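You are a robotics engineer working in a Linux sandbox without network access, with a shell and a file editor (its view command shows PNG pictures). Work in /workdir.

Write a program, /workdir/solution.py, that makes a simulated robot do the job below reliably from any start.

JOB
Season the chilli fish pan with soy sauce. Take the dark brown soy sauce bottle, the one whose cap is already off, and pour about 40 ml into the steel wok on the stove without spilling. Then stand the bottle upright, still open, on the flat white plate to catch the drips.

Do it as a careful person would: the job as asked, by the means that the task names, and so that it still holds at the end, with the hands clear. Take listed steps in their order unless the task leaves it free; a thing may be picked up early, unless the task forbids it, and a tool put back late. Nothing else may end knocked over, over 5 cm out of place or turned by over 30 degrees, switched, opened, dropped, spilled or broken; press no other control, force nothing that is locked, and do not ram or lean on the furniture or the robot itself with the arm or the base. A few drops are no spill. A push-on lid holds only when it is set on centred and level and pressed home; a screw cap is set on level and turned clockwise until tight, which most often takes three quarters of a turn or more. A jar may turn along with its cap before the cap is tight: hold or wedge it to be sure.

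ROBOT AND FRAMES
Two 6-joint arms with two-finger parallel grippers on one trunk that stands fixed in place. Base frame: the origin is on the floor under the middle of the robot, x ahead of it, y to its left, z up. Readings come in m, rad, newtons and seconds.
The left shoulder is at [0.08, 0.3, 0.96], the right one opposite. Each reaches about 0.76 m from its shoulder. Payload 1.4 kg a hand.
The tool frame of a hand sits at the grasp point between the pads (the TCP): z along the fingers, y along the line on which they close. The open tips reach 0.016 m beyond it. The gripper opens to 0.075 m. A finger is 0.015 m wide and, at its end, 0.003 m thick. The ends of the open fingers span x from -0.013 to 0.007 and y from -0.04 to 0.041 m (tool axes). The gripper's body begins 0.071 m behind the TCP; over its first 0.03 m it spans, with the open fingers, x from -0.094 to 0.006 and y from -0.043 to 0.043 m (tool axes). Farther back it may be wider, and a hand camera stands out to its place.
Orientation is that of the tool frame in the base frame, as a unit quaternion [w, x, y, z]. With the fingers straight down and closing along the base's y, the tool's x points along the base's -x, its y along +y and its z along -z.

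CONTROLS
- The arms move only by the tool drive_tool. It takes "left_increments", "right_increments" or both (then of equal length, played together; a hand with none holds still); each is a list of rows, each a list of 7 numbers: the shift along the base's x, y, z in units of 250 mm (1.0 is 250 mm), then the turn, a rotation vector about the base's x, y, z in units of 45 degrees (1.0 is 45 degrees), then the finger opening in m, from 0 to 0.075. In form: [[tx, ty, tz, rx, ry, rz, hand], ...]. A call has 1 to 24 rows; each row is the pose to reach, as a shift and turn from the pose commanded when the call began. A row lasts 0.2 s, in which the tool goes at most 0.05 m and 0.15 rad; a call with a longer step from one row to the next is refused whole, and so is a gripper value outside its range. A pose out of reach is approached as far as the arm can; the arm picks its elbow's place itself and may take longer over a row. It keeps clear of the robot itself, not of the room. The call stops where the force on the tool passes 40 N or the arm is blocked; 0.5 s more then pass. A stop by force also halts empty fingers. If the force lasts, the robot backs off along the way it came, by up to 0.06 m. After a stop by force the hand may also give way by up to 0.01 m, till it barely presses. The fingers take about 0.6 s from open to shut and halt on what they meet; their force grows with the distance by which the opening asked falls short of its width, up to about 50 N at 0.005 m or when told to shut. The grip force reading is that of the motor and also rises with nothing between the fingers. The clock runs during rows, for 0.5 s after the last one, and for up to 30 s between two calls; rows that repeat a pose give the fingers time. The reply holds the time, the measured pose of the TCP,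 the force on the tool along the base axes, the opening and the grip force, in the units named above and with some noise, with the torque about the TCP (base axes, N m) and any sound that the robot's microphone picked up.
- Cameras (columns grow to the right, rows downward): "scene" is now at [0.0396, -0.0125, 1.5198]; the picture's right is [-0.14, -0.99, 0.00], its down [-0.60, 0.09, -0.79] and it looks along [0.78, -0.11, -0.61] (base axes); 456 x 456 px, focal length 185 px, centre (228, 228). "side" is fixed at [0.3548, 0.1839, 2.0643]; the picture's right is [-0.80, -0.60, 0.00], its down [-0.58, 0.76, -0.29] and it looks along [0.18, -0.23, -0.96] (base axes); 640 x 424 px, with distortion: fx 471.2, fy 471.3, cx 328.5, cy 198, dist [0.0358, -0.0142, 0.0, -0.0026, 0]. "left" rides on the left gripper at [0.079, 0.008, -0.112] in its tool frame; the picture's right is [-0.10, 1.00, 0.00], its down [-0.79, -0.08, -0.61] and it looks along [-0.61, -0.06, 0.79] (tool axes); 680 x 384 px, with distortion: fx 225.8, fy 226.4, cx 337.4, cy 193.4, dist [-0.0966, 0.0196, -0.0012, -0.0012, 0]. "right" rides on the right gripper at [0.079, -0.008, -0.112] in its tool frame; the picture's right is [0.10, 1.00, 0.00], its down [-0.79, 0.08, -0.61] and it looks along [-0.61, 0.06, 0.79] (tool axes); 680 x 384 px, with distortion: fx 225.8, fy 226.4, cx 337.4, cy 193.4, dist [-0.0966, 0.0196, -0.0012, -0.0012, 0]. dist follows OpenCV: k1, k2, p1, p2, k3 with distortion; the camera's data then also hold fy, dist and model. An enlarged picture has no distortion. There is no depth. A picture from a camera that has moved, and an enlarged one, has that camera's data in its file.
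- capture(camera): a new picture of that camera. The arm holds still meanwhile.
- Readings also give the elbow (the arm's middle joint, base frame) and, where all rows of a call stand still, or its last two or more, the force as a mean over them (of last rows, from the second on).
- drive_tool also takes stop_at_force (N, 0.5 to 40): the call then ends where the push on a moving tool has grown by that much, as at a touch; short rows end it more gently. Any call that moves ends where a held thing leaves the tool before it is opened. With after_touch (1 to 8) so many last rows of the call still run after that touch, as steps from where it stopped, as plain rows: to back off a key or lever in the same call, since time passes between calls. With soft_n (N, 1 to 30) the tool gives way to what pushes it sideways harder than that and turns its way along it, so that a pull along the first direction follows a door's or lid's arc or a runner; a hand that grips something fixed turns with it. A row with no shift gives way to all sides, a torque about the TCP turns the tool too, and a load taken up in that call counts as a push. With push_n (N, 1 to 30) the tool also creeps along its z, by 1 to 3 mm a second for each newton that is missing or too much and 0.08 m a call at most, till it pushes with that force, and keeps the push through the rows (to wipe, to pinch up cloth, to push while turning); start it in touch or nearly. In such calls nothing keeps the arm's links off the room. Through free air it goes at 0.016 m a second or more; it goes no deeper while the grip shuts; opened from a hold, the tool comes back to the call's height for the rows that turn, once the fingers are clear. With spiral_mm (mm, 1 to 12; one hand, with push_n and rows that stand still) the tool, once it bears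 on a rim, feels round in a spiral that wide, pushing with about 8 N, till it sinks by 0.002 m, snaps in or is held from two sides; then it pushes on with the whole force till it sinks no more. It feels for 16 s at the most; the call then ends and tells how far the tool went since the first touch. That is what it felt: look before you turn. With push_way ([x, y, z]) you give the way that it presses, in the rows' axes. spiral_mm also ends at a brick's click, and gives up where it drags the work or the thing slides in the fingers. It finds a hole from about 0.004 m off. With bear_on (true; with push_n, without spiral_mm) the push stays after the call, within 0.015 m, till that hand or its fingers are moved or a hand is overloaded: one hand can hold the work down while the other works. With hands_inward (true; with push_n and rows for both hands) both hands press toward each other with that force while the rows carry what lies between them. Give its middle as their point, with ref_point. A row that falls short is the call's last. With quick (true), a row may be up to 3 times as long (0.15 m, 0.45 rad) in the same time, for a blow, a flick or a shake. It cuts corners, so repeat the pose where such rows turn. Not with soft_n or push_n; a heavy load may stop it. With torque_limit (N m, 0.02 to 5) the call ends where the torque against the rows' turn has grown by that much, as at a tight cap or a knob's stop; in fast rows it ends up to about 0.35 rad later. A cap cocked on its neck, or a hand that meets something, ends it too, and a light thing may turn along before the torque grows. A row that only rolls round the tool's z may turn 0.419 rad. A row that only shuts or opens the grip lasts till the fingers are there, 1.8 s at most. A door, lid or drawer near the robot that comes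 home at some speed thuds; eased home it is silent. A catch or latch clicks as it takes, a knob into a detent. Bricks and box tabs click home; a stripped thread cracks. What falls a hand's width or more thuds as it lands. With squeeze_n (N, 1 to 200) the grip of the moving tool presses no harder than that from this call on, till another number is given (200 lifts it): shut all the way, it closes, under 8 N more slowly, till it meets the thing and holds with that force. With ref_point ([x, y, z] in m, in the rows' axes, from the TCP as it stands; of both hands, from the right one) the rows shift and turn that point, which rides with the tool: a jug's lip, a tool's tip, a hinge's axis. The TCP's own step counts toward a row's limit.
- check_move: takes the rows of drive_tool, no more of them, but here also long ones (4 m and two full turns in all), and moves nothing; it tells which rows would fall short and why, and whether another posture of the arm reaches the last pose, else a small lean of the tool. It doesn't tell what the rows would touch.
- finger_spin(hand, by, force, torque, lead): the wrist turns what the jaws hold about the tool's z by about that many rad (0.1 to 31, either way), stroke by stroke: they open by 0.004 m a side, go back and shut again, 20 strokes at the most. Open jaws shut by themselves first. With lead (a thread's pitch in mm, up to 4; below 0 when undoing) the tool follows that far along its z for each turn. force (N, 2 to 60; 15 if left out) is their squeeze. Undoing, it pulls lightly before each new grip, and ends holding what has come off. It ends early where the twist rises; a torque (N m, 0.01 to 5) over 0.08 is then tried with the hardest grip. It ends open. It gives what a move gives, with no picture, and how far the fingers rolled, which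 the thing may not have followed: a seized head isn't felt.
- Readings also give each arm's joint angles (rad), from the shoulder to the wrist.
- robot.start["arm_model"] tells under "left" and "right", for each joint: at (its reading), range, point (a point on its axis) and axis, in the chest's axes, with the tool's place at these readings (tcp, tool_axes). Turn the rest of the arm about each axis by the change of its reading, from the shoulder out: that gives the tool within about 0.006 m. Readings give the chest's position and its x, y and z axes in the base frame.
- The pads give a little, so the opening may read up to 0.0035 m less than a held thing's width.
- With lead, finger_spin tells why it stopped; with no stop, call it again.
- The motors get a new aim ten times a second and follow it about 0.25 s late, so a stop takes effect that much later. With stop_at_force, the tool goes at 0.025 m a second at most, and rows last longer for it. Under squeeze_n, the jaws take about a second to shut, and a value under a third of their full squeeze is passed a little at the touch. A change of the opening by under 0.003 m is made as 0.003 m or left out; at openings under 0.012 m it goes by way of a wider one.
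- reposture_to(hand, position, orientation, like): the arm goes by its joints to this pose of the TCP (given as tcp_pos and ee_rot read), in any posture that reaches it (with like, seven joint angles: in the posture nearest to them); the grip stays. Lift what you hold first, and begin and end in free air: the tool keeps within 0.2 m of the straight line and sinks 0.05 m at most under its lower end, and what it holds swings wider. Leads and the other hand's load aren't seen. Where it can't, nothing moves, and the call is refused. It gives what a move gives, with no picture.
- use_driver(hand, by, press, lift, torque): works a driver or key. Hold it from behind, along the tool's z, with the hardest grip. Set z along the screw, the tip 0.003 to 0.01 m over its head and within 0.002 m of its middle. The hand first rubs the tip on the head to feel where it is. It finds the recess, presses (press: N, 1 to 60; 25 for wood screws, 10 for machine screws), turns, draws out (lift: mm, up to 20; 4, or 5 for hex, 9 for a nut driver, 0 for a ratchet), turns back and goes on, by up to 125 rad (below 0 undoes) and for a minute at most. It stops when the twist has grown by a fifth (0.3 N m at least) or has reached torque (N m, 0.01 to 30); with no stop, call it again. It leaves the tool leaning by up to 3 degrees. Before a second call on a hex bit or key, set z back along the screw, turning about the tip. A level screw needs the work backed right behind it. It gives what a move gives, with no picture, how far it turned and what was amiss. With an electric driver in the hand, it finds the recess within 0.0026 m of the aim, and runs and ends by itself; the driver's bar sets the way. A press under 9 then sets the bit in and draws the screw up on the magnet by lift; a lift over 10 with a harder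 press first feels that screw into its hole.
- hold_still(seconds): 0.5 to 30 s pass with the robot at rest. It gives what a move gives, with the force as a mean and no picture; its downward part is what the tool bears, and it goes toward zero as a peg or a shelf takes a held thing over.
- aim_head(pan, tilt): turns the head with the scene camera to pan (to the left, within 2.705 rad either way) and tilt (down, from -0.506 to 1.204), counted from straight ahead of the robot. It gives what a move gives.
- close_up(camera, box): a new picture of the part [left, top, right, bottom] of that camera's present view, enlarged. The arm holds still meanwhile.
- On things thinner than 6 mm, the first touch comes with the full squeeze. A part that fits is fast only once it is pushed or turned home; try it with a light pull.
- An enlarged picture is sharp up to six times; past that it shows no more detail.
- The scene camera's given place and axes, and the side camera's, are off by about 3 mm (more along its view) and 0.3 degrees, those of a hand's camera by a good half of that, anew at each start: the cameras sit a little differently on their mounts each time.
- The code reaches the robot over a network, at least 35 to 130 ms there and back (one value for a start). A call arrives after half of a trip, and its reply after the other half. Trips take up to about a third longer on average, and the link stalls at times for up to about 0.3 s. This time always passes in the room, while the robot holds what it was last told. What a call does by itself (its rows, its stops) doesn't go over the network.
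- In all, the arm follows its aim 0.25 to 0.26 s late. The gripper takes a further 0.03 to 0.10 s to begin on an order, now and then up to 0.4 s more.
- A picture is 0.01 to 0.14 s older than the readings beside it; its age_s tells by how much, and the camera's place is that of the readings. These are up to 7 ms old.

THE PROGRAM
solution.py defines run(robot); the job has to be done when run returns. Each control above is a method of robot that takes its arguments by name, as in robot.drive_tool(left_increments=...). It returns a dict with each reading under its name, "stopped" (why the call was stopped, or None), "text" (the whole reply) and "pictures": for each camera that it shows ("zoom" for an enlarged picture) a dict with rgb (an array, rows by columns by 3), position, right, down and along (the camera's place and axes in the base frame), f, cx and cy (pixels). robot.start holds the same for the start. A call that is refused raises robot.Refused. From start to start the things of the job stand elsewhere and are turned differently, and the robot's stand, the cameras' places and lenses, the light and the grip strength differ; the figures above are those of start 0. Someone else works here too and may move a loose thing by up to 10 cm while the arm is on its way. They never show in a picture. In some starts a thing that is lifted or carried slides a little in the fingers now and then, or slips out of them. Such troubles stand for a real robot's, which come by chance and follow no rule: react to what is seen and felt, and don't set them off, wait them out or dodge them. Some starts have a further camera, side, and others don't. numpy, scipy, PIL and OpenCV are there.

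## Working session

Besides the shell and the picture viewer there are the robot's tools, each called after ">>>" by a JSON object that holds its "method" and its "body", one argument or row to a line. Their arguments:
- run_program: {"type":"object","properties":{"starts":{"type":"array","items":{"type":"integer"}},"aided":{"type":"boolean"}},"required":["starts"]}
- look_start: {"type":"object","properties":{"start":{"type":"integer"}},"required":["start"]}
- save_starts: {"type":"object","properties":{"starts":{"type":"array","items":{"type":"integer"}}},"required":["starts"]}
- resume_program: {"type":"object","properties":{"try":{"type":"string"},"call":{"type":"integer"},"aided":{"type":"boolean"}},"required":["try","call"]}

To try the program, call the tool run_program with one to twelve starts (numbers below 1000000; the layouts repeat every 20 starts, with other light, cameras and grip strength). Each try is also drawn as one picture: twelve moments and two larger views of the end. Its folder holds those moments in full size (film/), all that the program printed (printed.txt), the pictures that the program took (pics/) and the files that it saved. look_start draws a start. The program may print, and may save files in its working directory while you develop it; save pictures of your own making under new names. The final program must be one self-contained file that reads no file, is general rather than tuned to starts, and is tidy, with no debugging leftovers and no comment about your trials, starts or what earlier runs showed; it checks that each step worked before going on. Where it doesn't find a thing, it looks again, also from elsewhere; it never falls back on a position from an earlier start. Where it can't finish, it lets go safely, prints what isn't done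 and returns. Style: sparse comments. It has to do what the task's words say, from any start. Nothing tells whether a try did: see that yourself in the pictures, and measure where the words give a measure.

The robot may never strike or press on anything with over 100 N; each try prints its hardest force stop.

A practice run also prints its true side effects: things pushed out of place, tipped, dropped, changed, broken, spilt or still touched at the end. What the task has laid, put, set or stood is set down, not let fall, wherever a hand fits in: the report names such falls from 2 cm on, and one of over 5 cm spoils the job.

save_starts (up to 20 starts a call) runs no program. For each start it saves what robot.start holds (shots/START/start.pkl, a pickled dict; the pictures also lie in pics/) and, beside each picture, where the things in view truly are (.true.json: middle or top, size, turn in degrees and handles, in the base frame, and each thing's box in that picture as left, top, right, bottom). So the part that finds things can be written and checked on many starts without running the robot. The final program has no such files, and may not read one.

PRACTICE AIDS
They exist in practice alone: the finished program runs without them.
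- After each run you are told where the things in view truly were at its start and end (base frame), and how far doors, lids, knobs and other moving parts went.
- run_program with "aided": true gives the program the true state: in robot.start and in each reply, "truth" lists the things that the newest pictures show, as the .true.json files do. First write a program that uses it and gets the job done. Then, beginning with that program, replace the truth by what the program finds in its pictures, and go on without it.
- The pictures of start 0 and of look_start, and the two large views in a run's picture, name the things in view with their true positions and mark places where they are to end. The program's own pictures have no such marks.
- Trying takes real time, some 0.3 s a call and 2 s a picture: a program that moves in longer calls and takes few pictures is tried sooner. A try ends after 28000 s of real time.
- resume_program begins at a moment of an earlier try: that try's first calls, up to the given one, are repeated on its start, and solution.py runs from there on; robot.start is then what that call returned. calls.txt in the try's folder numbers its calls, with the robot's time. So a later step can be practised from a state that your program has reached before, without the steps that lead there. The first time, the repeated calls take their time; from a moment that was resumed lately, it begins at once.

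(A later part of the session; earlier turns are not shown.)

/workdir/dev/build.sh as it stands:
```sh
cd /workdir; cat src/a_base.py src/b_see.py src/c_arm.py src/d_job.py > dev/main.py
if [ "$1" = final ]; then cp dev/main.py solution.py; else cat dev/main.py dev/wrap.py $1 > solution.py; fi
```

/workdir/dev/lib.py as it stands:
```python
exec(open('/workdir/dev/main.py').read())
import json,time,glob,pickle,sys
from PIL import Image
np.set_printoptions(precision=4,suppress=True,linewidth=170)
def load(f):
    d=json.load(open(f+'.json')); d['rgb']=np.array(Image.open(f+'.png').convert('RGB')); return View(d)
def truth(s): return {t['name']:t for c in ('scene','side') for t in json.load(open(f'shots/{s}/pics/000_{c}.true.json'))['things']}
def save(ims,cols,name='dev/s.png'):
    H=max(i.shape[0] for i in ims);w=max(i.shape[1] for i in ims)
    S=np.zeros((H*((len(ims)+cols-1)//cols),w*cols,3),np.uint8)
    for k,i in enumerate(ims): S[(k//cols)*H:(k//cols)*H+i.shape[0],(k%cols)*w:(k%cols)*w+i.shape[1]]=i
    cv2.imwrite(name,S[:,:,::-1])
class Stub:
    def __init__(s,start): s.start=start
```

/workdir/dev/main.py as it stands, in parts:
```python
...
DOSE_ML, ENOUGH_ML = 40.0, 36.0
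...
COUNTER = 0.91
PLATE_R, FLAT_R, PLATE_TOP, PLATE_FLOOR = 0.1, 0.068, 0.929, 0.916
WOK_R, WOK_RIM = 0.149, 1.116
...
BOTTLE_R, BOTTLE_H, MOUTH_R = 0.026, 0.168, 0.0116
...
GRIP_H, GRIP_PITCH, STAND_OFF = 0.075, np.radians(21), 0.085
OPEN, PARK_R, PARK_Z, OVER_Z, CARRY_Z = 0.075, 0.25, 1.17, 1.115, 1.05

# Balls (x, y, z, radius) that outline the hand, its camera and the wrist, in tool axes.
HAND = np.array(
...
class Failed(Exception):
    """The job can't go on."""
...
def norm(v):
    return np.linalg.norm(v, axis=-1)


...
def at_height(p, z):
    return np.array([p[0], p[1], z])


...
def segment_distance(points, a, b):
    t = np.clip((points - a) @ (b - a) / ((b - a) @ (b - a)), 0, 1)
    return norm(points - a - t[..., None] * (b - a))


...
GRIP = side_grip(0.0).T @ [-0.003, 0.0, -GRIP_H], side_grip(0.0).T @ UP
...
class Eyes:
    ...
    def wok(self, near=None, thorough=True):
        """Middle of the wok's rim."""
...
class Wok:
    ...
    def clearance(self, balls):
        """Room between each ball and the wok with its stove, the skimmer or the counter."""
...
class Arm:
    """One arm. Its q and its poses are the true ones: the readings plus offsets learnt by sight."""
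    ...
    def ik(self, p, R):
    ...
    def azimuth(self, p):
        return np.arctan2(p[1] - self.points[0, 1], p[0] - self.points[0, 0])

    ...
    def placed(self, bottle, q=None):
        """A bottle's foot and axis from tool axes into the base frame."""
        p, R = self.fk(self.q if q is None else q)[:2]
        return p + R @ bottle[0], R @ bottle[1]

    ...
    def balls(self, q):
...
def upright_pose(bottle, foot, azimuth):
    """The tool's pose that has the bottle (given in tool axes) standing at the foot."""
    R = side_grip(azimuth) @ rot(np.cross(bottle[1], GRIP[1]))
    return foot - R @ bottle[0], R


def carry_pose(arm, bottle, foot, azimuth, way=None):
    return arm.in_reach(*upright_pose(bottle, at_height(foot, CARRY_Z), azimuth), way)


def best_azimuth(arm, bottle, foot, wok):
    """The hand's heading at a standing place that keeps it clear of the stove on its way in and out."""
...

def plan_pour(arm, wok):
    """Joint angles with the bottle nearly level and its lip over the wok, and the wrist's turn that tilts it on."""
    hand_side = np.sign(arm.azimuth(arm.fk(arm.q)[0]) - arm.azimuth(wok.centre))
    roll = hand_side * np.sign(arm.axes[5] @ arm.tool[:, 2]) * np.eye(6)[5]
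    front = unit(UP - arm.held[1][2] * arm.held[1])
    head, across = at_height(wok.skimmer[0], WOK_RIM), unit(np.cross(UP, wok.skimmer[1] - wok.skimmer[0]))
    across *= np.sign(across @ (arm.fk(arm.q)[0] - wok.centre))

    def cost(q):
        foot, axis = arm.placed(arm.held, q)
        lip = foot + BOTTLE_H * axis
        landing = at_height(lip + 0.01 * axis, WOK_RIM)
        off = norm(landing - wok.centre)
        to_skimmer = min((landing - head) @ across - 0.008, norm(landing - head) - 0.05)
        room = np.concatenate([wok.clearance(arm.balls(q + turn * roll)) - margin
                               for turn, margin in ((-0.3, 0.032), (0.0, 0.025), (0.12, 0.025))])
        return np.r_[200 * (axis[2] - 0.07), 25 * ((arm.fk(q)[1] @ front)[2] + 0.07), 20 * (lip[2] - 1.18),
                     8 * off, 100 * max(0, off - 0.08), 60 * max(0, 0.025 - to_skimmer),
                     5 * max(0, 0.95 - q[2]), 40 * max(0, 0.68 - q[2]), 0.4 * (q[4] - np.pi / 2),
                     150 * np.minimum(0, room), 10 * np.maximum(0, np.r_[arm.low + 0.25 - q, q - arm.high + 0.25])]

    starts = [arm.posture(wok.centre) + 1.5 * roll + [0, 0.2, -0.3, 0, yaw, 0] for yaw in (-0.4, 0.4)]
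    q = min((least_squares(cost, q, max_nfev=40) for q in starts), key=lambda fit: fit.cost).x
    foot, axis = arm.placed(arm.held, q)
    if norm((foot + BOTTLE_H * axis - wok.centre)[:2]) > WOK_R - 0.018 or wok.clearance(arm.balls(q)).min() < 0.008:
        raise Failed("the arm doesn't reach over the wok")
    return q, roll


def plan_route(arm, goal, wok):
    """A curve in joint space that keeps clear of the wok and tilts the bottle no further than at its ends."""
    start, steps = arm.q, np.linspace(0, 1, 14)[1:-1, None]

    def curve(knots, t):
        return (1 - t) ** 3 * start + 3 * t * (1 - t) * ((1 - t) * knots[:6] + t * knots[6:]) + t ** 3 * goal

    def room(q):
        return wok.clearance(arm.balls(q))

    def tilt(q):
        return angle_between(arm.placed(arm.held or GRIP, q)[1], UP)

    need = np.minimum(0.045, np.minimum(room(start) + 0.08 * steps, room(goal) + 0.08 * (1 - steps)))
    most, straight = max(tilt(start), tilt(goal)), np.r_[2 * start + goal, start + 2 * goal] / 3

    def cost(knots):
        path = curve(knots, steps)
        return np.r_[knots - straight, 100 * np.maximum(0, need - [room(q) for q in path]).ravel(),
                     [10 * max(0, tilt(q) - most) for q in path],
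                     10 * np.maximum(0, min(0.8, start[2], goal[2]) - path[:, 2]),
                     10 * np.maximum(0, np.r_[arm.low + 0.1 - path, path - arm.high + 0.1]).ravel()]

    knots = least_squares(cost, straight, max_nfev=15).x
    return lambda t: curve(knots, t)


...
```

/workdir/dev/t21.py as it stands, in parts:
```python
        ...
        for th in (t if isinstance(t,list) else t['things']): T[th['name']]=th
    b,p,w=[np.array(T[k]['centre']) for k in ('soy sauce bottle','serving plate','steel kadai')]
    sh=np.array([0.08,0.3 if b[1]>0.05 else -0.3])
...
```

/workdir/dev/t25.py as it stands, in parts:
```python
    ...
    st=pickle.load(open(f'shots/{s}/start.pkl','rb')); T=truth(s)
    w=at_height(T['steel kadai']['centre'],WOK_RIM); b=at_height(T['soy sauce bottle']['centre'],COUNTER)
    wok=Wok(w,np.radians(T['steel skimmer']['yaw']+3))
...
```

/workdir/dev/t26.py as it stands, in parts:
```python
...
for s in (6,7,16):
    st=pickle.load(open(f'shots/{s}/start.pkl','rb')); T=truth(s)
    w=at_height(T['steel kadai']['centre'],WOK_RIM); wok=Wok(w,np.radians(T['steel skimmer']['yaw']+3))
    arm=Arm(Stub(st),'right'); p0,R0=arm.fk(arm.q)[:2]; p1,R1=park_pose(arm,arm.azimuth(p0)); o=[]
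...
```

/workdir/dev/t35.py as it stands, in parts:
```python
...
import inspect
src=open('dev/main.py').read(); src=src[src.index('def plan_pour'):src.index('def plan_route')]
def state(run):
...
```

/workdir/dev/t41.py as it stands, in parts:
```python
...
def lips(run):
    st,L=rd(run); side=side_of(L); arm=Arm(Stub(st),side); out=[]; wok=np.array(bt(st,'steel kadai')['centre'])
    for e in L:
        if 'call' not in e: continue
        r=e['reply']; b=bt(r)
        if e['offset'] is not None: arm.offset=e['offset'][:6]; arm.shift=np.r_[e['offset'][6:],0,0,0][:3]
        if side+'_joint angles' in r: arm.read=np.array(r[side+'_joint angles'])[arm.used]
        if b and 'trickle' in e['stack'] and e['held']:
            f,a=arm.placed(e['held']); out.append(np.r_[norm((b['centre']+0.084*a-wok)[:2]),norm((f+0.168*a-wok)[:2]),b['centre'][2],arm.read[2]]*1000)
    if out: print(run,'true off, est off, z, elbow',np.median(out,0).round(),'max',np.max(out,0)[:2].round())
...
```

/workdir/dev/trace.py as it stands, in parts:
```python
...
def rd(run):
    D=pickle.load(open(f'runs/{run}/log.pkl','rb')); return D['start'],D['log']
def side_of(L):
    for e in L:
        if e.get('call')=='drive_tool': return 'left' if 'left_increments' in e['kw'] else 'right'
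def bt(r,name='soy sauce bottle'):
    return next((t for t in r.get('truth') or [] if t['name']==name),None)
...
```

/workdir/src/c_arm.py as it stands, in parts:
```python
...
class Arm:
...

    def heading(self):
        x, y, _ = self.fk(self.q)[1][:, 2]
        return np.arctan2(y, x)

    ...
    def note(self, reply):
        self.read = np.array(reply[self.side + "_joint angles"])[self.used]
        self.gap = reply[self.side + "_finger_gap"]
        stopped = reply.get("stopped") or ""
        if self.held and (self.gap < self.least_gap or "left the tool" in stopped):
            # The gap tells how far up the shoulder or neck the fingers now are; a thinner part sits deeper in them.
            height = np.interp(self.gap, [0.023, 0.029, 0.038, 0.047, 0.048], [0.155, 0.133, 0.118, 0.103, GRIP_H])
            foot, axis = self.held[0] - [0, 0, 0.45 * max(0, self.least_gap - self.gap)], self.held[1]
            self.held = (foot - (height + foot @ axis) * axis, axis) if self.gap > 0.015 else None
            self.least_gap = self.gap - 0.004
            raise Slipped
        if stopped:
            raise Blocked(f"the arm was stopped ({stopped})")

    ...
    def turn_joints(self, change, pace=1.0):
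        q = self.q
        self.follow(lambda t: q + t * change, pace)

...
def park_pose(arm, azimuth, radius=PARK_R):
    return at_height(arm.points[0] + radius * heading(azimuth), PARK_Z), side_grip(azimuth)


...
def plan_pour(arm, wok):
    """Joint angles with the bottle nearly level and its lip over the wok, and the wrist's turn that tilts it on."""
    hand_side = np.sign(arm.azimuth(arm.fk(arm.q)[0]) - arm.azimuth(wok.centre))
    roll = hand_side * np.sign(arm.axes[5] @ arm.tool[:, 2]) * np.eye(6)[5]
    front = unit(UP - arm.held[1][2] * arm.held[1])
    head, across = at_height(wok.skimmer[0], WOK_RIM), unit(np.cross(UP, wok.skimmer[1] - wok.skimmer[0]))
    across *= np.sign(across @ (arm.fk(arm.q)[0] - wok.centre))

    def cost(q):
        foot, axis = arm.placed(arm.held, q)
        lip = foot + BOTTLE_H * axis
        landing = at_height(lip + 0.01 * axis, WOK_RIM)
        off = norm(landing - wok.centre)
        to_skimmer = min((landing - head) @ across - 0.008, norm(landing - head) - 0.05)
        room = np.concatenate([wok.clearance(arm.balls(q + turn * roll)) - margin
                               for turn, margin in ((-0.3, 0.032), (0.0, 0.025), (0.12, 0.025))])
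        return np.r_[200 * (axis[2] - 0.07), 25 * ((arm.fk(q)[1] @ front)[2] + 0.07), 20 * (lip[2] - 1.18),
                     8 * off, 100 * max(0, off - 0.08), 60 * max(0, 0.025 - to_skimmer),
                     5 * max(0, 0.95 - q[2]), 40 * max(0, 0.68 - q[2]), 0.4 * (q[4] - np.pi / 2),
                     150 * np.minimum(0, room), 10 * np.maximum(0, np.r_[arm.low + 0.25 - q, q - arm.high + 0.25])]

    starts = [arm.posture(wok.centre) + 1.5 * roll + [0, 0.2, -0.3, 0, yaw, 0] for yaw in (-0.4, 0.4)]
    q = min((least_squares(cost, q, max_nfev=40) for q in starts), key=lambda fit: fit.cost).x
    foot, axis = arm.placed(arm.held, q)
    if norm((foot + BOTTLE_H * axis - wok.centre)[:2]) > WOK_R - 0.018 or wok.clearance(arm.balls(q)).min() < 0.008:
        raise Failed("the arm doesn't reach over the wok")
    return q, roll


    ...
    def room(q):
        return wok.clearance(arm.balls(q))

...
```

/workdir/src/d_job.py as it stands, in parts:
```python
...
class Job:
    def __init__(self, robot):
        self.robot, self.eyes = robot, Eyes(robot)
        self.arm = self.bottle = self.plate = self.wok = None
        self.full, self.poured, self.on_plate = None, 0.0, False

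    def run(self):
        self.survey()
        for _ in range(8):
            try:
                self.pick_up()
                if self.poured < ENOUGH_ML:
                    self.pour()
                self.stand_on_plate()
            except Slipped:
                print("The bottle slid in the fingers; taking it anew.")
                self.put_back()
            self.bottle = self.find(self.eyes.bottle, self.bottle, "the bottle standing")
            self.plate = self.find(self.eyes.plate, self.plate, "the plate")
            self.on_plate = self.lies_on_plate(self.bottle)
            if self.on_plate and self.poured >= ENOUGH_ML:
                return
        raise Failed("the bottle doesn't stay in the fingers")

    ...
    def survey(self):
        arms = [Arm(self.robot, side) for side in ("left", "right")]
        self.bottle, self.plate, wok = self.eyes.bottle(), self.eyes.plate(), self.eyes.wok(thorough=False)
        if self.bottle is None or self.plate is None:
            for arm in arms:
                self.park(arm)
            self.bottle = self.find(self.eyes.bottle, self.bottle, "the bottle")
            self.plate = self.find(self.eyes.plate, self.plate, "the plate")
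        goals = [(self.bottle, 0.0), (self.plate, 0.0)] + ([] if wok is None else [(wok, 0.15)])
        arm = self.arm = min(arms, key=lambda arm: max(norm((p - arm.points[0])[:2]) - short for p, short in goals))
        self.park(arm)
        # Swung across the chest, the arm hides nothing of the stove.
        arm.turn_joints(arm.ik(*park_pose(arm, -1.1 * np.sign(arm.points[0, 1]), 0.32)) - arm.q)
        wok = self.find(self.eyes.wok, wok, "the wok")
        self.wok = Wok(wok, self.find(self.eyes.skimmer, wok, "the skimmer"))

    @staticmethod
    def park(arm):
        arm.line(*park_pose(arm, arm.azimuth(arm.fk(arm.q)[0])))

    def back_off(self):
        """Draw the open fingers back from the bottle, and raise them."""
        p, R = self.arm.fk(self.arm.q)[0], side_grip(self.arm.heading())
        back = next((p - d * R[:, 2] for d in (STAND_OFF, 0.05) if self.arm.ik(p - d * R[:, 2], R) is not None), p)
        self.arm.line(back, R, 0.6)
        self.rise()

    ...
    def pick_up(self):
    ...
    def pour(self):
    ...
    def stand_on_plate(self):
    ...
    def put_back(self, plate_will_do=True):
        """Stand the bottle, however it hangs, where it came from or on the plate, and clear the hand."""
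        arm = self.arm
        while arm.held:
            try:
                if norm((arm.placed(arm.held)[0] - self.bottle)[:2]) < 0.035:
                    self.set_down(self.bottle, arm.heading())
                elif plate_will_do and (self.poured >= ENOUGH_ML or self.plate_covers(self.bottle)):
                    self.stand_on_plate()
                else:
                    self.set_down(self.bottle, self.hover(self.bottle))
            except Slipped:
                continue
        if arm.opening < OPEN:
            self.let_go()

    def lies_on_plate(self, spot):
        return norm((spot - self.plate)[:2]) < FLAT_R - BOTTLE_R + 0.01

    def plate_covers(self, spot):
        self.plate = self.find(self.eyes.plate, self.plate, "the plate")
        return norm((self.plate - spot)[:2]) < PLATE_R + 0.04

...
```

View /workdir/runs/025_start0/film.png

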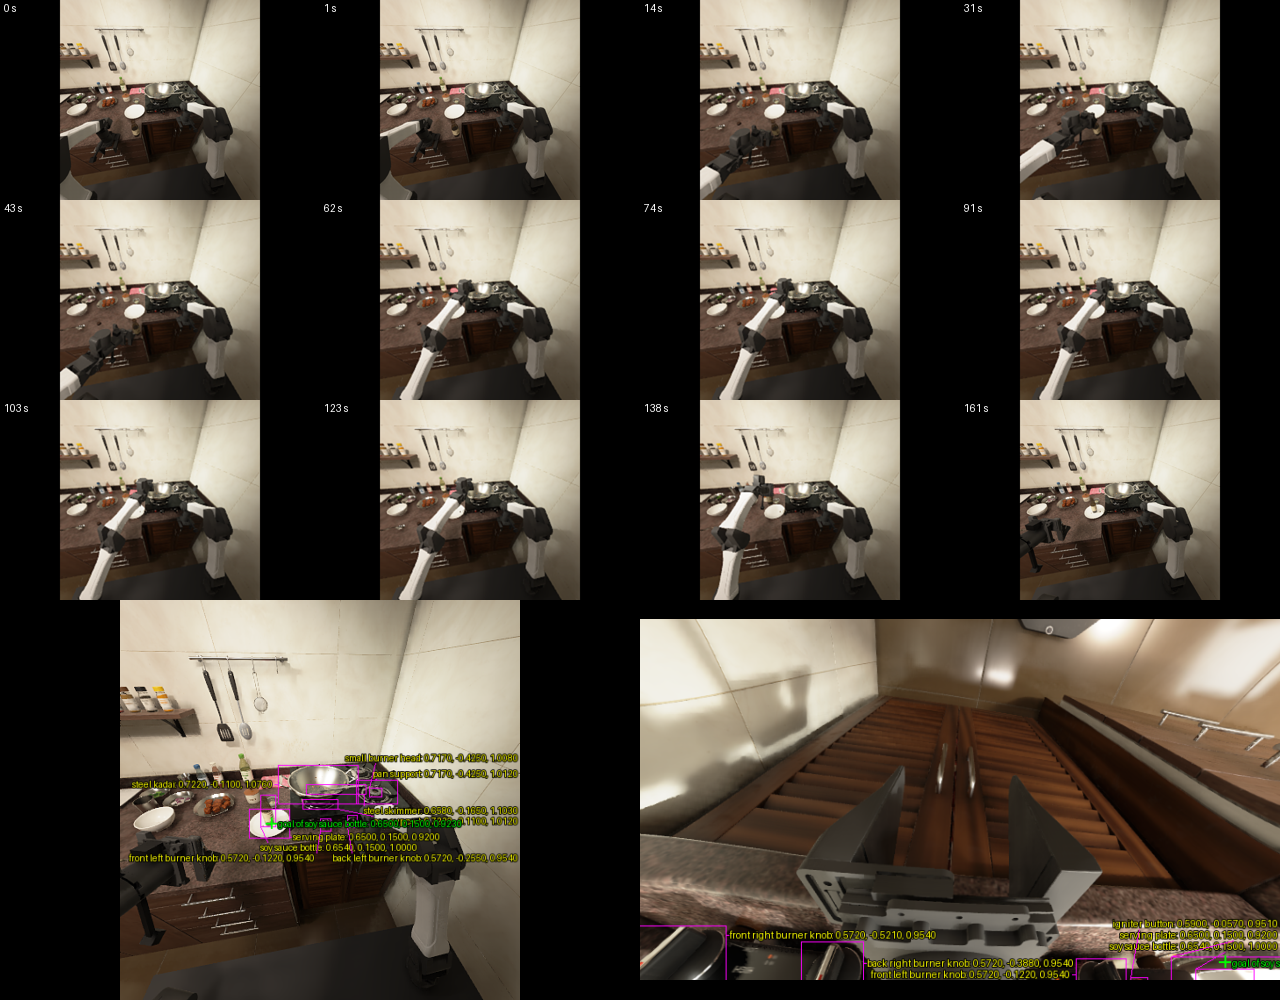

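```bash
cd /workdir && cat dev/t35.py; cat > dev/t42.py <<'E'
src=open('/workdir/dev/lib.py').read()
exec(src)
import re
code=open('dev/main.py').read()
a=code.index('def plan_pour'); b=code.index('def plan_route')
exec(code[a:b].replace('0.68 - q[2]','0.85 - q[2]').replace('raise Failed("the arm doesn\'t reach over the wok")','pass'))
for s in range(20):
    st=pickle.load(open(f'shots/{s}/start.pkl','rb')); T=truth(s)
    b=at_height(T['soy sauce bottle']['centre'],COUNTER); pl=at_height(T['serving plate']['centre'],PLATE_FLOOR); w=at_height(T['steel kadai']['centre'],WOK_RIM)
    sk=np.array(T['steel skimmer']['centre'])-w; wok=Wok(w,np.arctan2(sk[1],sk[0]))
    line=f'{s:2d} b{b[:2].round(2)} p{pl[:2].round(2)} w{w[:2].round(2)} sk{np.degrees(wok.skimmer_way):.0f}'
    for side in ('left','right'):
        arm=Arm(Stub(st),side); d=[norm((x-arm.points[0])[:2]) for x in (b,pl,w)]
        line+=f' | {side[0]} '+' '.join('%.2f'%x for x in d)
        q=arm.ik(*carry_pose(arm,GRIP,b,arm.azimuth(b)))
        if q is None: line+=' nob'; continue
        arm.read=q; arm.held=GRIP
        q,roll=plan_pour(arm,wok); f,ax=arm.placed(GRIP,q); lip=f+BOTTLE_H*ax
        line+=f' off {norm((lip-w)[:2])*1000:.0f} z{lip[2]*1000:.0f} e{q[2]:.2f}'
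        for x in (b,pl):
            az=best_azimuth(arm,GRIP,x,wok); q=arm.ik(*upright_pose(GRIP,x,az))
            line+=' --' if q is None else f' {q[2]:.2f}/{wok.clearance(arm.balls(q)+[0,0,0.03,0]).min()*1000:.0f}'
    print(line)
E
python dev/t42.py
```

```text
exec(open('dev/lib.py').read())
import inspect
src=open('dev/main.py').read(); src=src[src.index('def plan_pour'):src.index('def plan_route')]
def state(run):
    D=pickle.load(open(f'runs/{run}/log.pkl','rb')); st,L=D['start'],D['log']
    side=next('left' if 'left_increments' in e['kw'] else 'right' for e in L if e.get('call')=='drive_tool')
    arm=Arm(Stub(st),side)
    for e in L:
        if 'call' in e:
            if side+'_joint angles' in e['reply']: arm.read=np.array(e['reply'][side+'_joint angles'])[arm.used]
            if e['offset'] is not None: arm.offset=e['offset'][:6]; arm.shift=np.r_[e['offset'][6:],0,0,0][:3]; arm.held=e['held']
        elif e['fn']=='find_skimmer': wok=Wok(e['args'][0],e['out']) if e['out'] is not None else None
        elif e['fn']=='plan_pour': return arm,wok
def report(arm,wok,q,roll):
    foot,axis=arm.placed(arm.held,q); lip=foot+BOTTLE_H*axis
    p,R=arm.fk(q)[:2]; qc=arm.ik(p+0.018*UP,R)
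    return 'el %.2f cmd %.2f off %3.0f %s lipz %4.0f room %2.0f az %4.0f q4 %.2f'%(q[2],-1 if qc is None else qc[2],1000*norm((lip-wok.centre)[:2]),((lip-wok.centre)[:2]*1000).round(),lip[2]*1000,1000*min(wok.clearance(arm.balls(q+t*roll)).min() for t in (0,0.12)),np.degrees(np.arctan2(axis[1],axis[0])),q[4])
if __name__=='__main__':
  for run in ['020_start120','014_start60','014_start42','009_start19','009_start15','010_start21','009_start11']:
    arm,wok=state(run)
    for a,b in ((0.61,0.08),(0.75,0.08),(0.82,0.09)):
        exec(src.replace('0.61 - q[2]','%g - q[2]'%a).replace('off - 0.08','off - %g'%b))
        print(run,a,report(arm,wok,*plan_pour(arm,wok)))
 0 b[0.4  0.11] p[0.65 0.15] w[ 0.72 -0.11] sk-139 | l 0.39 0.61 0.78 off 132 z1221 e0.83 2.49/14 1.52/20 | r 0.54 0.74 0.69 off 90 z1223 e0.91 1.91/14 --
 1 b[0.42 0.16] p[0.58 0.27] w[ 0.67 -0.06] sk-139 | l 0.39 0.53 0.71 off 82 z1231 e0.87 2.49/14 1.95/20 | r 0.59 0.77 0.66 off 53 z1231 e0.99 1.65/14 --
 2 b[0.41 0.16] p[0.58 0.14] w[ 0.67 -0.16] sk-139 | l 0.37 0.54 0.77 off 118 z1224 e0.83 2.53/14 1.86/20 | r 0.57 0.68 0.63 off 84 z1223 e1.06 1.73/14 0.98/20
 3 b[0.39 0.21] p[0.6 0.2] w[ 0.67 -0.06] sk-139 | l 0.34 0.55 0.71 off 82 z1231 e0.87 2.63/14 1.84/20 | r 0.61 0.74 0.66 off 53 z1231 e1.00 1.55/14 --
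 4 b[0.39 0.15] p[0.58 0.26] w[ 0.67 -0.06] sk-139 | l 0.36 0.53 0.71 off 82 z1231 e0.87 2.57/14 1.95/20 | r 0.56 0.76 0.66 off 53 z1231 e0.99 1.79/14 --
 5 b[0.37 0.18] p[0.59 0.21] w[ 0.67 -0.06] sk-139 | l 0.34 0.53 0.71 off 82 z1231 e0.87 2.64/14 1.91/20 | r 0.57 0.73 0.66 off 53 z1231 e0.99 1.73/14 --
 6 b[ 0.5  -0.09] p[ 0.55 -0.26] w[ 0.43 -0.52] sk175 | l 0.59 0.74 0.90 off 219 z1160 e0.81 1.63/14 -- | r 0.49 0.49 0.43 off 84 z1223 e1.95 2.13/14 2.07/20
 7 b[ 0.56 -0.04] p[ 0.62 -0.21] w[ 0.47 -0.48] sk176 | l 0.61 0.76 0.88 off 211 z1169 e0.82 1.55/14 -- | r 0.57 0.57 0.45 off 83 z1223 e1.89 1.77/14 1.71/20
 8 b[0.35 0.2 ] p[0.59 0.18] w[ 0.67 -0.11] sk-139 | l 0.31 0.54 0.74 off 97 z1226 e0.84 2.70/14 1.86/20 | r 0.58 0.71 0.64 off 51 z1231 e1.11 1.70/14 0.53/20
 9 b[0.41 0.2 ] p[0.58 0.28] w[ 0.67 -0.01] sk-139 | l 0.36 0.52 0.69 off 89 z1223 e0.92 2.56/14 1.95/20 | r 0.61 0.78 0.68 off 89 z1223 e0.94 1.49/14 --
10 b[0.35 0.22] p[0.58 0.27] w[ 0.67 -0.06] sk-139 | l 0.30 0.52 0.71 off 82 z1231 e0.87 2.72/14 1.97/20 | r 0.60 0.77 0.66 off 53 z1231 e0.99 1.59/14 --
11 b[0.39 0.26] p[0.58 0.27] w[ 0.67 -0.06] sk-139 | l 0.33 0.52 0.71 off 82 z1231 e0.87 2.65/14 1.95/20 | r 0.65 0.77 0.66 off 53 z1231 e1.00 1.29/14 --
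12 b[ 0.54 -0.04] p[ 0.6  -0.21] w[ 0.47 -0.48] sk176 | l 0.59 0.74 0.88 off 211 z1169 e0.82 1.66/14 -- | r 0.54 0.54 0.45 off 83 z1223 e1.89 1.89/14 1.84/20
13 b[0.43 0.14] p[0.6  0.15] w[ 0.67 -0.11] sk-139 | l 0.40 0.56 0.74 off 98 z1226 e0.84 2.44/14 1.78/20 | r 0.57 0.70 0.64 off 51 z1231 e1.11 1.72/14 0.63/17
14 b[0.42 0.26] p[0.59 0.29] w[ 0.67 -0.06] sk-139 | l 0.36 0.53 0.71 off 82 z1231 e0.87 2.58/14 1.92/20 | r 0.67 0.79 0.66 off 53 z1231 e0.99 1.13/14 --
15 b[0.38 0.18] p[0.6 0.2] w[ 0.67 -0.06] sk-139 | l 0.34 0.55 0.71 off 82 z1231 e0.87 2.62/14 1.84/20 | r 0.58 0.74 0.66 off 53 z1231 e0.99 1.68/14 --
16 b[ 0.56 -0.06] p[ 0.68 -0.16] w[ 0.5  -0.45] sk175 | l 0.62 0.77 0.87 off 204 z1182 e0.82 1.46/14 -- | r 0.56 0.63 0.47 off 83 z1223 e1.80 1.81/14 1.34/20
17 b[ 0.46 -0.1 ] p[ 0.64 -0.28] w[ 0.5  -0.52] sk175 | l 0.57 0.82 0.93 off 224 z1016 e0.83 1.77/14 -- | r 0.45 0.58 0.49 off 83 z1223 e1.73 2.26/14 1.61/20
18 b[0.35 0.18] p[0.58 0.27] w[ 0.67 -0.06] sk-139 | l 0.32 0.52 0.71 off 82 z1231 e0.87 2.68/14 1.95/20 | r 0.56 0.77 0.66 off 53 z1231 e0.99 1.79/14 --
19 b[0.39 0.16] p[0.58 0.21] w[ 0.67 -0.11] sk-139 | l 0.35 0.53 0.74 off 98 z1226 e0.84 2.59/14 1.94/20 | r 0.57 0.73 0.64 off 51 z1231 e1.11 1.77/14 --
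```

```bash
cd /workdir && python - <<'E'
def sub(p,pairs):
    s=open(p).read()
    for a,b in pairs:
        assert s.count(a)==1,(p,a,s.count(a))
        s=s.replace(a,b)
    open(p,'w').write(s)
sub('src/a_base.py',[('''OPEN, PARK_R, PARK_Z, OVER_Z, CARRY_Z = 0.075, 0.25, 1.17, 1.115, 1.05
''','''OPEN, PARK_R, PARK_Z, OVER_Z, CARRY_Z = 0.075, 0.25, 1.17, 1.115, 1.05
EASY_REACH, POUR_LEAD = 0.69, 0.065
''')])
sub('src/c_arm.py',[('5 * max(0, 0.95 - q[2]), 40 * max(0, 0.68 - q[2])','9 * max(0, 0.95 - q[2]), 40 * max(0, 0.65 - q[2])'),
 ('WOK_R - 0.018 or','WOK_R - 0.027 or')])
sub('src/d_job.py',[
('''        self.arm = self.bottle = self.plate = self.wok = None
''','''        self.arms = [Arm(robot, side) for side in ("left", "right")]
        self.arm = self.bottle = self.plate = self.wok = None
'''),
('''            try:
                self.pick_up()
                if self.poured < ENOUGH_ML:
                    self.pour()
                self.stand_on_plate()
            except Slipped:
                print("The bottle slid in the fingers; taking it anew.")
                self.put_back()
''','''            self.use(self.best_arm(self.wok.centre))
            try:
                self.pick_up()
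                if self.poured < ENOUGH_ML:
                    self.pour()
                if self.best_arm() is self.arm:
                    self.stand_on_plate()
            except Slipped:
                print("The bottle slid in the fingers; taking it anew.")
            self.put_back()
'''),
('''        arms = [Arm(self.robot, side) for side in ("left", "right")]
        self.bottle, self.plate, wok''','''        self.bottle, self.plate, wok'''),
('''            for arm in arms:
''','''            for arm in self.arms:
'''),
('''        goals = [(self.bottle, 0.0), (self.plate, 0.0)] + ([] if wok is None else [(wok, 0.15)])
        arm = self.arm = min(arms, key=lambda arm: max(norm((p - arm.points[0])[:2]) - short for p, short in goals))
        self.park(arm)
''','''        self.use(arm := self.best_arm(wok))
'''),
('''    @staticmethod
    def park(arm):
''','''    def best_arm(self, wok=None):
        """An arm that reaches all that is left to do with ease, else the best one for the next step."""
        def rank(arm):
            bottle, plate = arm.distance(self.bottle), arm.distance(self.plate)
            step = max(bottle, plate if wok is None or self.poured >= ENOUGH_ML else arm.distance(wok) - POUR_LEAD)
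            return (False, arm is not self.arm, max(step, plate)) if max(step, plate) < EASY_REACH else (True, step)

        return min(self.arms, key=rank)

    def use(self, arm):
        """Raise this arm, and turn the one that worked so far out of its way."""
        if arm is not self.arm:
            if self.arm:
                self.arm.turn_joints(self.arm.ik(*park_pose(self.arm, 0.0)) - self.arm.q)
            self.arm = arm
            self.park(arm)

    @staticmethod
    def park(arm):
'''),
('''                elif plate_will_do and (self.poured >= ENOUGH_ML or self.plate_covers(self.bottle)):
''','''                elif plate_will_do and (self.plate_covers(self.bottle) or self.plate_is_next()):
'''),
('''                if self.best_arm() is self.arm:
                    self.stand_on_plate()
''','''                if self.plate_is_next():
                    self.stand_on_plate()
'''),
('''    def lies_on_plate(self, spot):
''','''    def plate_is_next(self):
        return self.poured >= ENOUGH_ML and self.best_arm() is self.arm

    def lies_on_plate(self, spot):
'''),
])
sub('src/c_arm.py',[('''    def heading(self):
''','''    def distance(self, p):
        return norm((p - self.points[0])[:2])

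    def heading(self):
''')])
E
sh dev/build.sh; awk 'length>120' dev/main.py; sed -i "s/.replace('0.68 - q\[2\]','0.85 - q\[2\]')//" dev/t42.py; python dev/t42.py | sed -n '1,3p;9,10p;20p'
```

```text
 0 b[0.4  0.11] p[0.65 0.15] w[ 0.72 -0.11] sk-139 | l 0.39 0.61 0.78 off 118 z1224 e0.65 2.49/14 1.52/20 | r 0.54 0.74 0.69 off 89 z1224 e0.94 1.91/14 --
 1 b[0.42 0.16] p[0.58 0.27] w[ 0.67 -0.06] sk-139 | l 0.39 0.53 0.71 off 84 z1230 e0.90 2.49/14 1.95/20 | r 0.59 0.77 0.66 off 53 z1231 e0.99 1.65/14 --
 2 b[0.41 0.16] p[0.58 0.14] w[ 0.67 -0.16] sk-139 | l 0.37 0.54 0.77 off 110 z1224 e0.69 2.53/14 1.86/20 | r 0.57 0.68 0.63 off 84 z1223 e1.06 1.73/14 0.98/20
 8 b[0.35 0.2 ] p[0.59 0.18] w[ 0.67 -0.11] sk-139 | l 0.31 0.54 0.74 off 95 z1227 e0.80 2.70/14 1.86/20 | r 0.58 0.71 0.64 off 51 z1231 e1.11 1.70/14 0.53/20
 9 b[0.41 0.2 ] p[0.58 0.28] w[ 0.67 -0.01] sk-139 | l 0.36 0.52 0.69 off 90 z1223 e0.94 2.56/14 1.95/20 | r 0.61 0.78 0.68 off 89 z1223 e0.95 1.49/14 --
19 b[0.39 0.16] p[0.58 0.21] w[ 0.67 -0.11] sk-139 | l 0.35 0.53 0.74 off 94 z1227 e0.79 2.59/14 1.94/20 | r 0.57 0.73 0.64 off 51 z1231 e1.11 1.77/14 --
```

```bash
cd /workdir && sed -i 's/(self.plate_covers(self.bottle) or self.plate_is_next())/(self.plate_is_next() or self.plate_covers(self.bottle))/' src/d_job.py && sh dev/build.sh && sed -i 's/^def side_of(L):/def side_of(L):\n    import os\n    if os.environ.get("SIDE"): return os.environ["SIDE"]/' dev/trace.py && grep -n "plate_is_next" src/d_job.py
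```

```text
18:                if self.plate_is_next():
330:                elif plate_will_do and (self.plate_is_next() or self.plate_covers(self.bottle)):
339:    def plate_is_next(self):
```

>>> {"method": "run_program", "body": {
  "starts": [0,2,20],
  "aided": true
}}

```text
start 0: the program ran to its end; ended at 170 s after 192 calls; force stops 0; side effects: none; picture: runs/026_start0/film.png
truly, at the start (base frame, m): soy sauce bottle middle [0.402, 0.114, 0.994], turned -46.0 degrees; steel kadai middle [0.722, -0.11, 1.076], turned -89.0 degrees; serving plate middle [0.65, 0.15, 0.92], turned -90.0 degrees; back left burner knob middle [0.572, -0.255, 0.954], turned to 0.0 degrees (shut 0.0, open 170.0); back right burner knob middle [0.572, -0.388, 0.954], turned to 0.0 degrees (shut 0.0, open 170.0); front left burner knob middle [0.572, -0.122, 0.954], turned to 0.0 degrees (shut 0.0, open 170.0); bottle cap middle [0.55, 0.45, 0.918], turned -90.0 degrees; front right burner knob middle [0.572, -0.521, 0.954], turned to 0.0 degrees (shut 0.0, open 170.0); igniter button middle [0.59, -0.057, 0.951], slid to -0.0 (shut 0.0, open 0.006); top drawer unit drawer middle [0.612, 0.385, 0.779], slid to 0.0 (shut 0.0, open 0.475); pan support middle [0.717, -0.425, 1.012], turned -41.0 degrees; small burner head middle [0.717, -0.425, 1.008], turned -40.0 degrees; steel skimmer middle [0.658, -0.165, 1.103], turned -142.0 degrees; tablespoon middle [0.53, 0.65, 0.919], turned -90.0 degrees; pan support middle [0.722, -0.11, 1.012], turned -43.0 degrees; second drawer unit drawer middle [0.612, 0.385, 0.635], slid to 0.0 (shut 0.0, open 0.475)
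truly, at the end (base frame, m): soy sauce bottle middle [0.654, 0.149, 1.0], turned -34.0 degrees; steel kadai middle [0.722, -0.11, 1.076], turned -89.0 degrees; serving plate middle [0.65, 0.15, 0.92], turned -90.0 degrees; back left burner knob middle [0.572, -0.255, 0.954], turned to 0.0 degrees (shut 0.0, open 170.0); back right burner knob middle [0.572, -0.388, 0.954], turned to 0.0 degrees (shut 0.0, open 170.0); front left burner knob middle [0.572, -0.122, 0.954], turned to 0.0 degrees (shut 0.0, open 170.0); front right burner knob middle [0.572, -0.521, 0.954], turned to 0.0 degrees (shut 0.0, open 170.0); bottle cap middle [0.55, 0.45, 0.918], turned -90.0 degrees; steel skimmer middle [0.658, -0.165, 1.103], turned -142.0 degrees; igniter button middle [0.59, -0.057, 0.951], slid to -0.0 (shut 0.0, open 0.006)
truly, parts that move: back left burner knob turns from 0 (shut) to 170 (open) degrees: 0 at the start, 0 to 0 on the way, 0 at the end; back right burner knob turns from 0 (shut) to 170 (open) degrees: 0 at the start, 0 to 0 on the way, 0 at the end; front left burner knob turns from 0 (shut) to 170 (open) degrees: 0 at the start, 0 to 0 on the way, 0 at the end; front right burner knob turns from 0 (shut) to 170 (open) degrees: 0 at the start, 0 to 0 on the way, 0 at the end; igniter button slides from 0 (shut) to 6 (open) mm: -0 at the start, -0 to -0 on the way, -0 at the end; top drawer unit drawer slides from 0 (shut) to 475 (open) mm: 0 at the start, 0 to 0 on the way, 0 at the end; second drawer unit drawer slides from 0 (shut) to 475 (open) mm: 0 at the start, 0 to 0 on the way, 0 at the end
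Poured 41 of 118 ml.
Done: the bottle stands open on the plate.

start 2: the program ran to its end; ended at 125 s after 157 calls; force stops 0; side effects: none; picture: runs/026_start2/film.png
truly, at the start (base frame, m): soy sauce bottle middle [0.406, 0.158, 0.994], turned 43.0 degrees; steel kadai middle [0.672, -0.16, 1.076], turned -89.0 degrees; serving plate middle [0.58, 0.139, 0.92], turned -171.0 degrees; back left burner knob middle [0.522, -0.305, 0.954], turned to 0.0 degrees (shut 0.0, open 170.0); front left burner knob middle [0.522, -0.172, 0.954], turned to 0.0 degrees (shut 0.0, open 170.0); back right burner knob middle [0.522, -0.438, 0.954], turned to 0.0 degrees (shut 0.0, open 170.0); tablespoon middle [0.48, 0.6, 0.919], turned -90.0 degrees; bottle cap middle [0.5, 0.4, 0.918], turned -90.0 degrees; igniter button middle [0.54, -0.107, 0.951], slid to -0.0 (shut 0.0, open 0.006); front right burner knob middle [0.522, -0.571, 0.954], turned to 0.0 degrees (shut 0.0, open 170.0); steel skimmer middle [0.608, -0.215, 1.103], turned -142.0 degrees; pan support middle [0.672, -0.16, 1.012], turned -43.0 degrees; large burner head middle [0.672, -0.16, 1.008], turned -15.0 degrees; pan support middle [0.667, -0.475, 1.012], turned -41.0 degrees; small burner head middle [0.667, -0.475, 1.008], turned -40.0 degrees; top drawer unit drawer middle [0.562, 0.335, 0.779], slid to 0.0 (shut 0.0, open 0.475)
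truly, at the end (base frame, m): soy sauce bottle middle [0.576, 0.133, 1.0], turned 30.0 degrees; steel kadai middle [0.672, -0.16, 1.076], turned -89.0 degrees; serving plate middle [0.58, 0.139, 0.92], turned -171.0 degrees; tablespoon middle [0.48, 0.6, 0.919], turned -90.0 degrees; bottle cap middle [0.5, 0.4, 0.918], turned -90.0 degrees; front left burner knob middle [0.522, -0.172, 0.954], turned to 0.0 degrees (shut 0.0, open 170.0); igniter button middle [0.54, -0.107, 0.951], slid to -0.0 (shut 0.0, open 0.006); back left burner knob middle [0.522, -0.305, 0.954], turned to 0.0 degrees (shut 0.0, open 170.0); steel skimmer middle [0.608, -0.215, 1.103], turned -142.0 degrees; top drawer unit drawer middle [0.562, 0.335, 0.779], slid to 0.0 (shut 0.0, open 0.475)
truly, parts that move: back left burner knob turns from 0 (shut) to 170 (open) degrees: 0 at the start, 0 to 0 on the way, 0 at the end; front left burner knob turns from 0 (shut) to 170 (open) degrees: 0 at the start, 0 to 0 on the way, 0 at the end; back right burner knob turns from 0 (shut) to 170 (open) degrees: 0 at the start, 0 to 0 on the way, 0 at the end; igniter button slides from 0 (shut) to 6 (open) mm: -0 at the start, -0 to -0 on the way, -0 at the end; front right burner knob turns from 0 (shut) to 170 (open) degrees: 0 at the start, 0 to 0 on the way, 0 at the end; top drawer unit drawer slides from 0 (shut) to 475 (open) mm: 0 at the start, 0 to 0 on the way, 0 at the end; second drawer unit drawer slides from 0 (shut) to 475 (open) mm: 0 at the start, 0 to 0 on the way, 0 at the end
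Poured 40 of 104 ml.
Done: the bottle stands open on the plate.

start 20: the program ran to its end; ended at 169 s after 195 calls; force stops 0; side effects: none; picture: runs/026_start20/film.png
truly, at the start (base frame, m): soy sauce bottle middle [0.402, 0.114, 0.994], turned -46.0 degrees; steel kadai middle [0.722, -0.11, 1.076], turned -89.0 degrees; serving plate middle [0.65, 0.15, 0.92], turned -90.0 degrees; back left burner knob middle [0.572, -0.255, 0.954], turned to 0.0 degrees (shut 0.0, open 170.0); back right burner knob middle [0.572, -0.388, 0.954], turned to 0.0 degrees (shut 0.0, open 170.0); front left burner knob middle [0.572, -0.122, 0.954], turned to 0.0 degrees (shut 0.0, open 170.0); bottle cap middle [0.55, 0.45, 0.918], turned -90.0 degrees; front right burner knob middle [0.572, -0.521, 0.954], turned to 0.0 degrees (shut 0.0, open 170.0); igniter button middle [0.59, -0.057, 0.951], slid to -0.0 (shut 0.0, open 0.006); top drawer unit drawer middle [0.612, 0.385, 0.779], slid to 0.0 (shut 0.0, open 0.475); pan support middle [0.717, -0.425, 1.012], turned -41.0 degrees; small burner head middle [0.717, -0.425, 1.008], turned -40.0 degrees; steel skimmer middle [0.658, -0.165, 1.103], turned -142.0 degrees; tablespoon middle [0.53, 0.65, 0.919], turned -90.0 degrees; pan support middle [0.722, -0.11, 1.012], turned -43.0 degrees; second drawer unit drawer middle [0.612, 0.385, 0.635], slid to 0.0 (shut 0.0, open 0.475)
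truly, at the end (base frame, m): soy sauce bottle middle [0.655, 0.146, 1.0], turned -33.0 degrees; steel kadai middle [0.722, -0.11, 1.076], turned -89.0 degrees; serving plate middle [0.65, 0.15, 0.92], turned -90.0 degrees; back left burner knob middle [0.572, -0.255, 0.954], turned to 0.0 degrees (shut 0.0, open 170.0); back right burner knob middle [0.572, -0.388, 0.954], turned to 0.0 degrees (shut 0.0, open 170.0); front left burner knob middle [0.572, -0.122, 0.954], turned to 0.0 degrees (shut 0.0, open 170.0); front right burner knob middle [0.572, -0.521, 0.954], turned to 0.0 degrees (shut 0.0, open 170.0); steel skimmer middle [0.658, -0.165, 1.103], turned -142.0 degrees; bottle cap middle [0.55, 0.45, 0.918], turned -90.0 degrees; igniter button middle [0.59, -0.057, 0.951], slid to -0.0 (shut 0.0, open 0.006)
truly, parts that move: back left burner knob turns from 0 (shut) to 170 (open) degrees: 0 at the start, 0 to 0 on the way, 0 at the end; back right burner knob turns from 0 (shut) to 170 (open) degrees: 0 at the start, 0 to 0 on the way, 0 at the end; front left burner knob turns from 0 (shut) to 170 (open) degrees: 0 at the start, 0 to 0 on the way, 0 at the end; front right burner knob turns from 0 (shut) to 170 (open) degrees: 0 at the start, 0 to 0 on the way, 0 at the end; igniter button slides from 0 (shut) to 6 (open) mm: -0 at the start, -0 to -0 on the way, -0 at the end; top drawer unit drawer slides from 0 (shut) to 475 (open) mm: 0 at the start, 0 to 0 on the way, 0 at the end; second drawer unit drawer slides from 0 (shut) to 475 (open) mm: 0 at the start, 0 to 0 on the way, 0 at the end
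Poured 41 of 106 ml.
Done: the bottle stands open on the plate.
```

```bash
cd /workdir && python dev/t41.py 026_start0 026_start2 026_start20; python dev/trace.py 026_start0 0 200 | grep -v "ml \|find_\|fit_" | cut -c1-130
```

```text
026_start0 true off, est off, z, elbow [  71.   68. 1212.  939.] max [71. 68.]
026_start2 true off, est off, z, elbow [  86.   91. 1220.  892.] max [88. 92.]
026_start20 true off, est off, z, elbow [  74.   78. 1234.  850.] max [74. 79.]
7 t4.6 use.park.line n16 d[-88  -1 286] p[ 308 -299 1163] Fz-1.6 g75.0 
8 t8.0 survey.turn_joints n14 d[-103  284    7] p[ 207  -17 1174] Fz0.0 g75.0 Traceback (most recent call last):
  File "/workdir/dev/trace.py", line 35, in <module>
    elif e['fn'] in('fit_disc','find_skimmer','find_bottle'): print('  ',e['n'],e['fn'],e['out'] and [np.round(x,3) for x in e['out']])
                                                                                                                             ~^^^^^^^
TypeError: 'numpy.float64' object is not iterable
```

View /workdir/runs/026_start0/film.png

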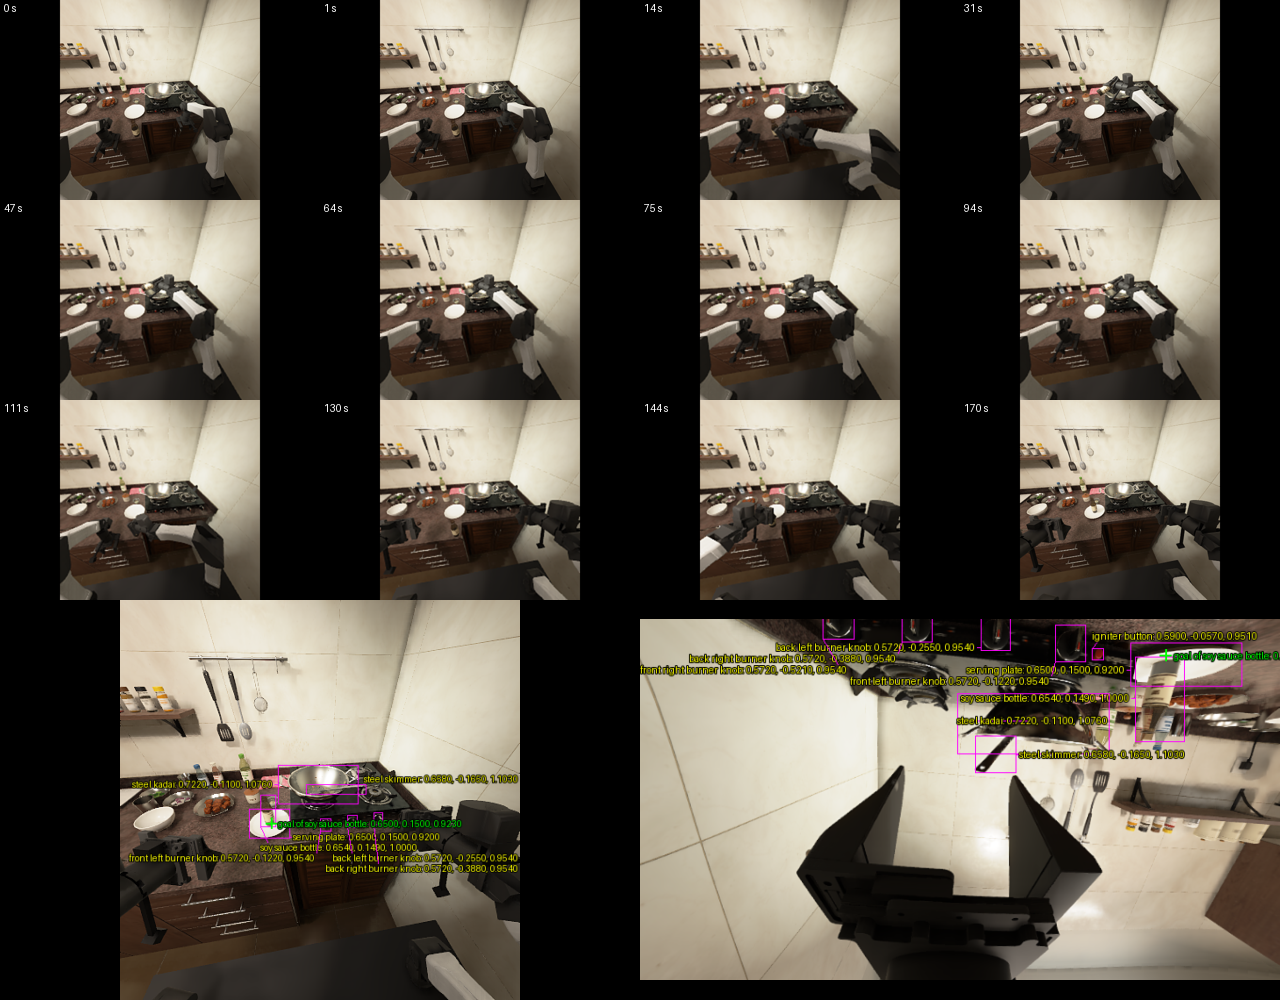

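```bash
cd /workdir && cat > dev/t43.py <<'E'
__name__='x'
exec(open('dev/trace.py').read())
# per run: arms used, least clearance to the true skimmer/wok, bottle's resting places, largest force readings
for run in sys.argv[1:]:
    st,L=rd(run); arms={s:Arm(Stub(st),s) for s in ('left','right')}; w=at_height(bt(st,'steel kadai')['centre'],WOK_RIM)
    sk=np.array(bt(st,'steel skimmer')['centre'])-w; wok=Wok(w,np.arctan2(sk[1],sk[0])); b0=np.array(bt(st)['centre'])
    used=[]; room=[]; skim=[]; rest=[]; side=None; F=0; lip=[]
    for e in L:
        if 'call' not in e: continue
        r=e['reply']
        if e['call']=='drive_tool':
            side='left' if 'left_increments' in e['kw'] else 'right'
            if used[-1:]!=[side]: used.append(side)
        if side is None: continue
        a=arms[side]
        if e['offset'] is not None and e['call']=='drive_tool': a.offset=e['offset'][:6]; a.shift=e['offset'][6:]; a.held=e['held']
        if side+'_joint angles' in r:
            a.read=np.array(r[side+'_joint angles'])[a.used]; B=a.balls(a.q); F=max(F,norm(np.array(r[side+'_ft_force'])))
            if 'pour' in e['stack'] or 'dose' in e['stack']: room.append(wok.clearance(B).min())
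            skim.append((segment_distance(B[:,:3],*wok.skimmer)-B[:,3]).min())
        b=bt(r)
        if b and 'trickle' in e['stack'] and e['held']:
            ax=a.placed(e['held'])[1]; lip.append(np.r_[(b['centre']+0.084*ax-w)*1000,a.read[2]*100])
        if b and not e['held'] and e['call']=='close_up':
            d=tuple(((np.array(b['centre'])-b0)*1000).round()[:2].astype(int).tolist())
            if rest[-1:]!=[d]: rest.append(d)
    l=np.median(lip,0) if lip else np.zeros(4)
    print(run,'+'.join(used),'room %.0f skim %.0f F %.0f'%(1000*min(room or [0]),1000*min(skim),F),'lip off %.0f z %.0f elbow %.2f'%(norm(l[:2]),l[2],l[3]/100),'rests',rest)
E
python dev/t43.py 026_start0 026_start2 026_start20 025_start120 025_start0
```

```text
026_start0 right+left room 22 skim 68 F 14 lip off 71 z 105 elbow 0.94 rests [(0, 0), (1, 4), (252, 35)]
026_start2 right room 32 skim 124 F 16 lip off 86 z 107 elbow 0.89 rests [(0, 0), (170, -25)]
026_start20 right+left room 34 skim 85 F 16 lip off 74 z 123 elbow 0.85 rests [(0, 0), (2, 3), (253, 32)]
025_start120 left room 24 skim 155 F 17 lip off 112 z 101 elbow 0.57 rests [(0, 0), (15, -8), (30, -17), (246, 36)]
025_start0 left room 7 skim 142 F 15 lip off 128 z 105 elbow 0.67 rests [(0, 0), (10, -6), (252, 36)]
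```

```bash
cd /workdir && sed -i 's/0.45 \* max(0, self.least_gap - self.gap)/0.35 * max(0, self.least_gap - self.gap)/' src/c_arm.py && sh dev/build.sh
```

```text
(no output)
```

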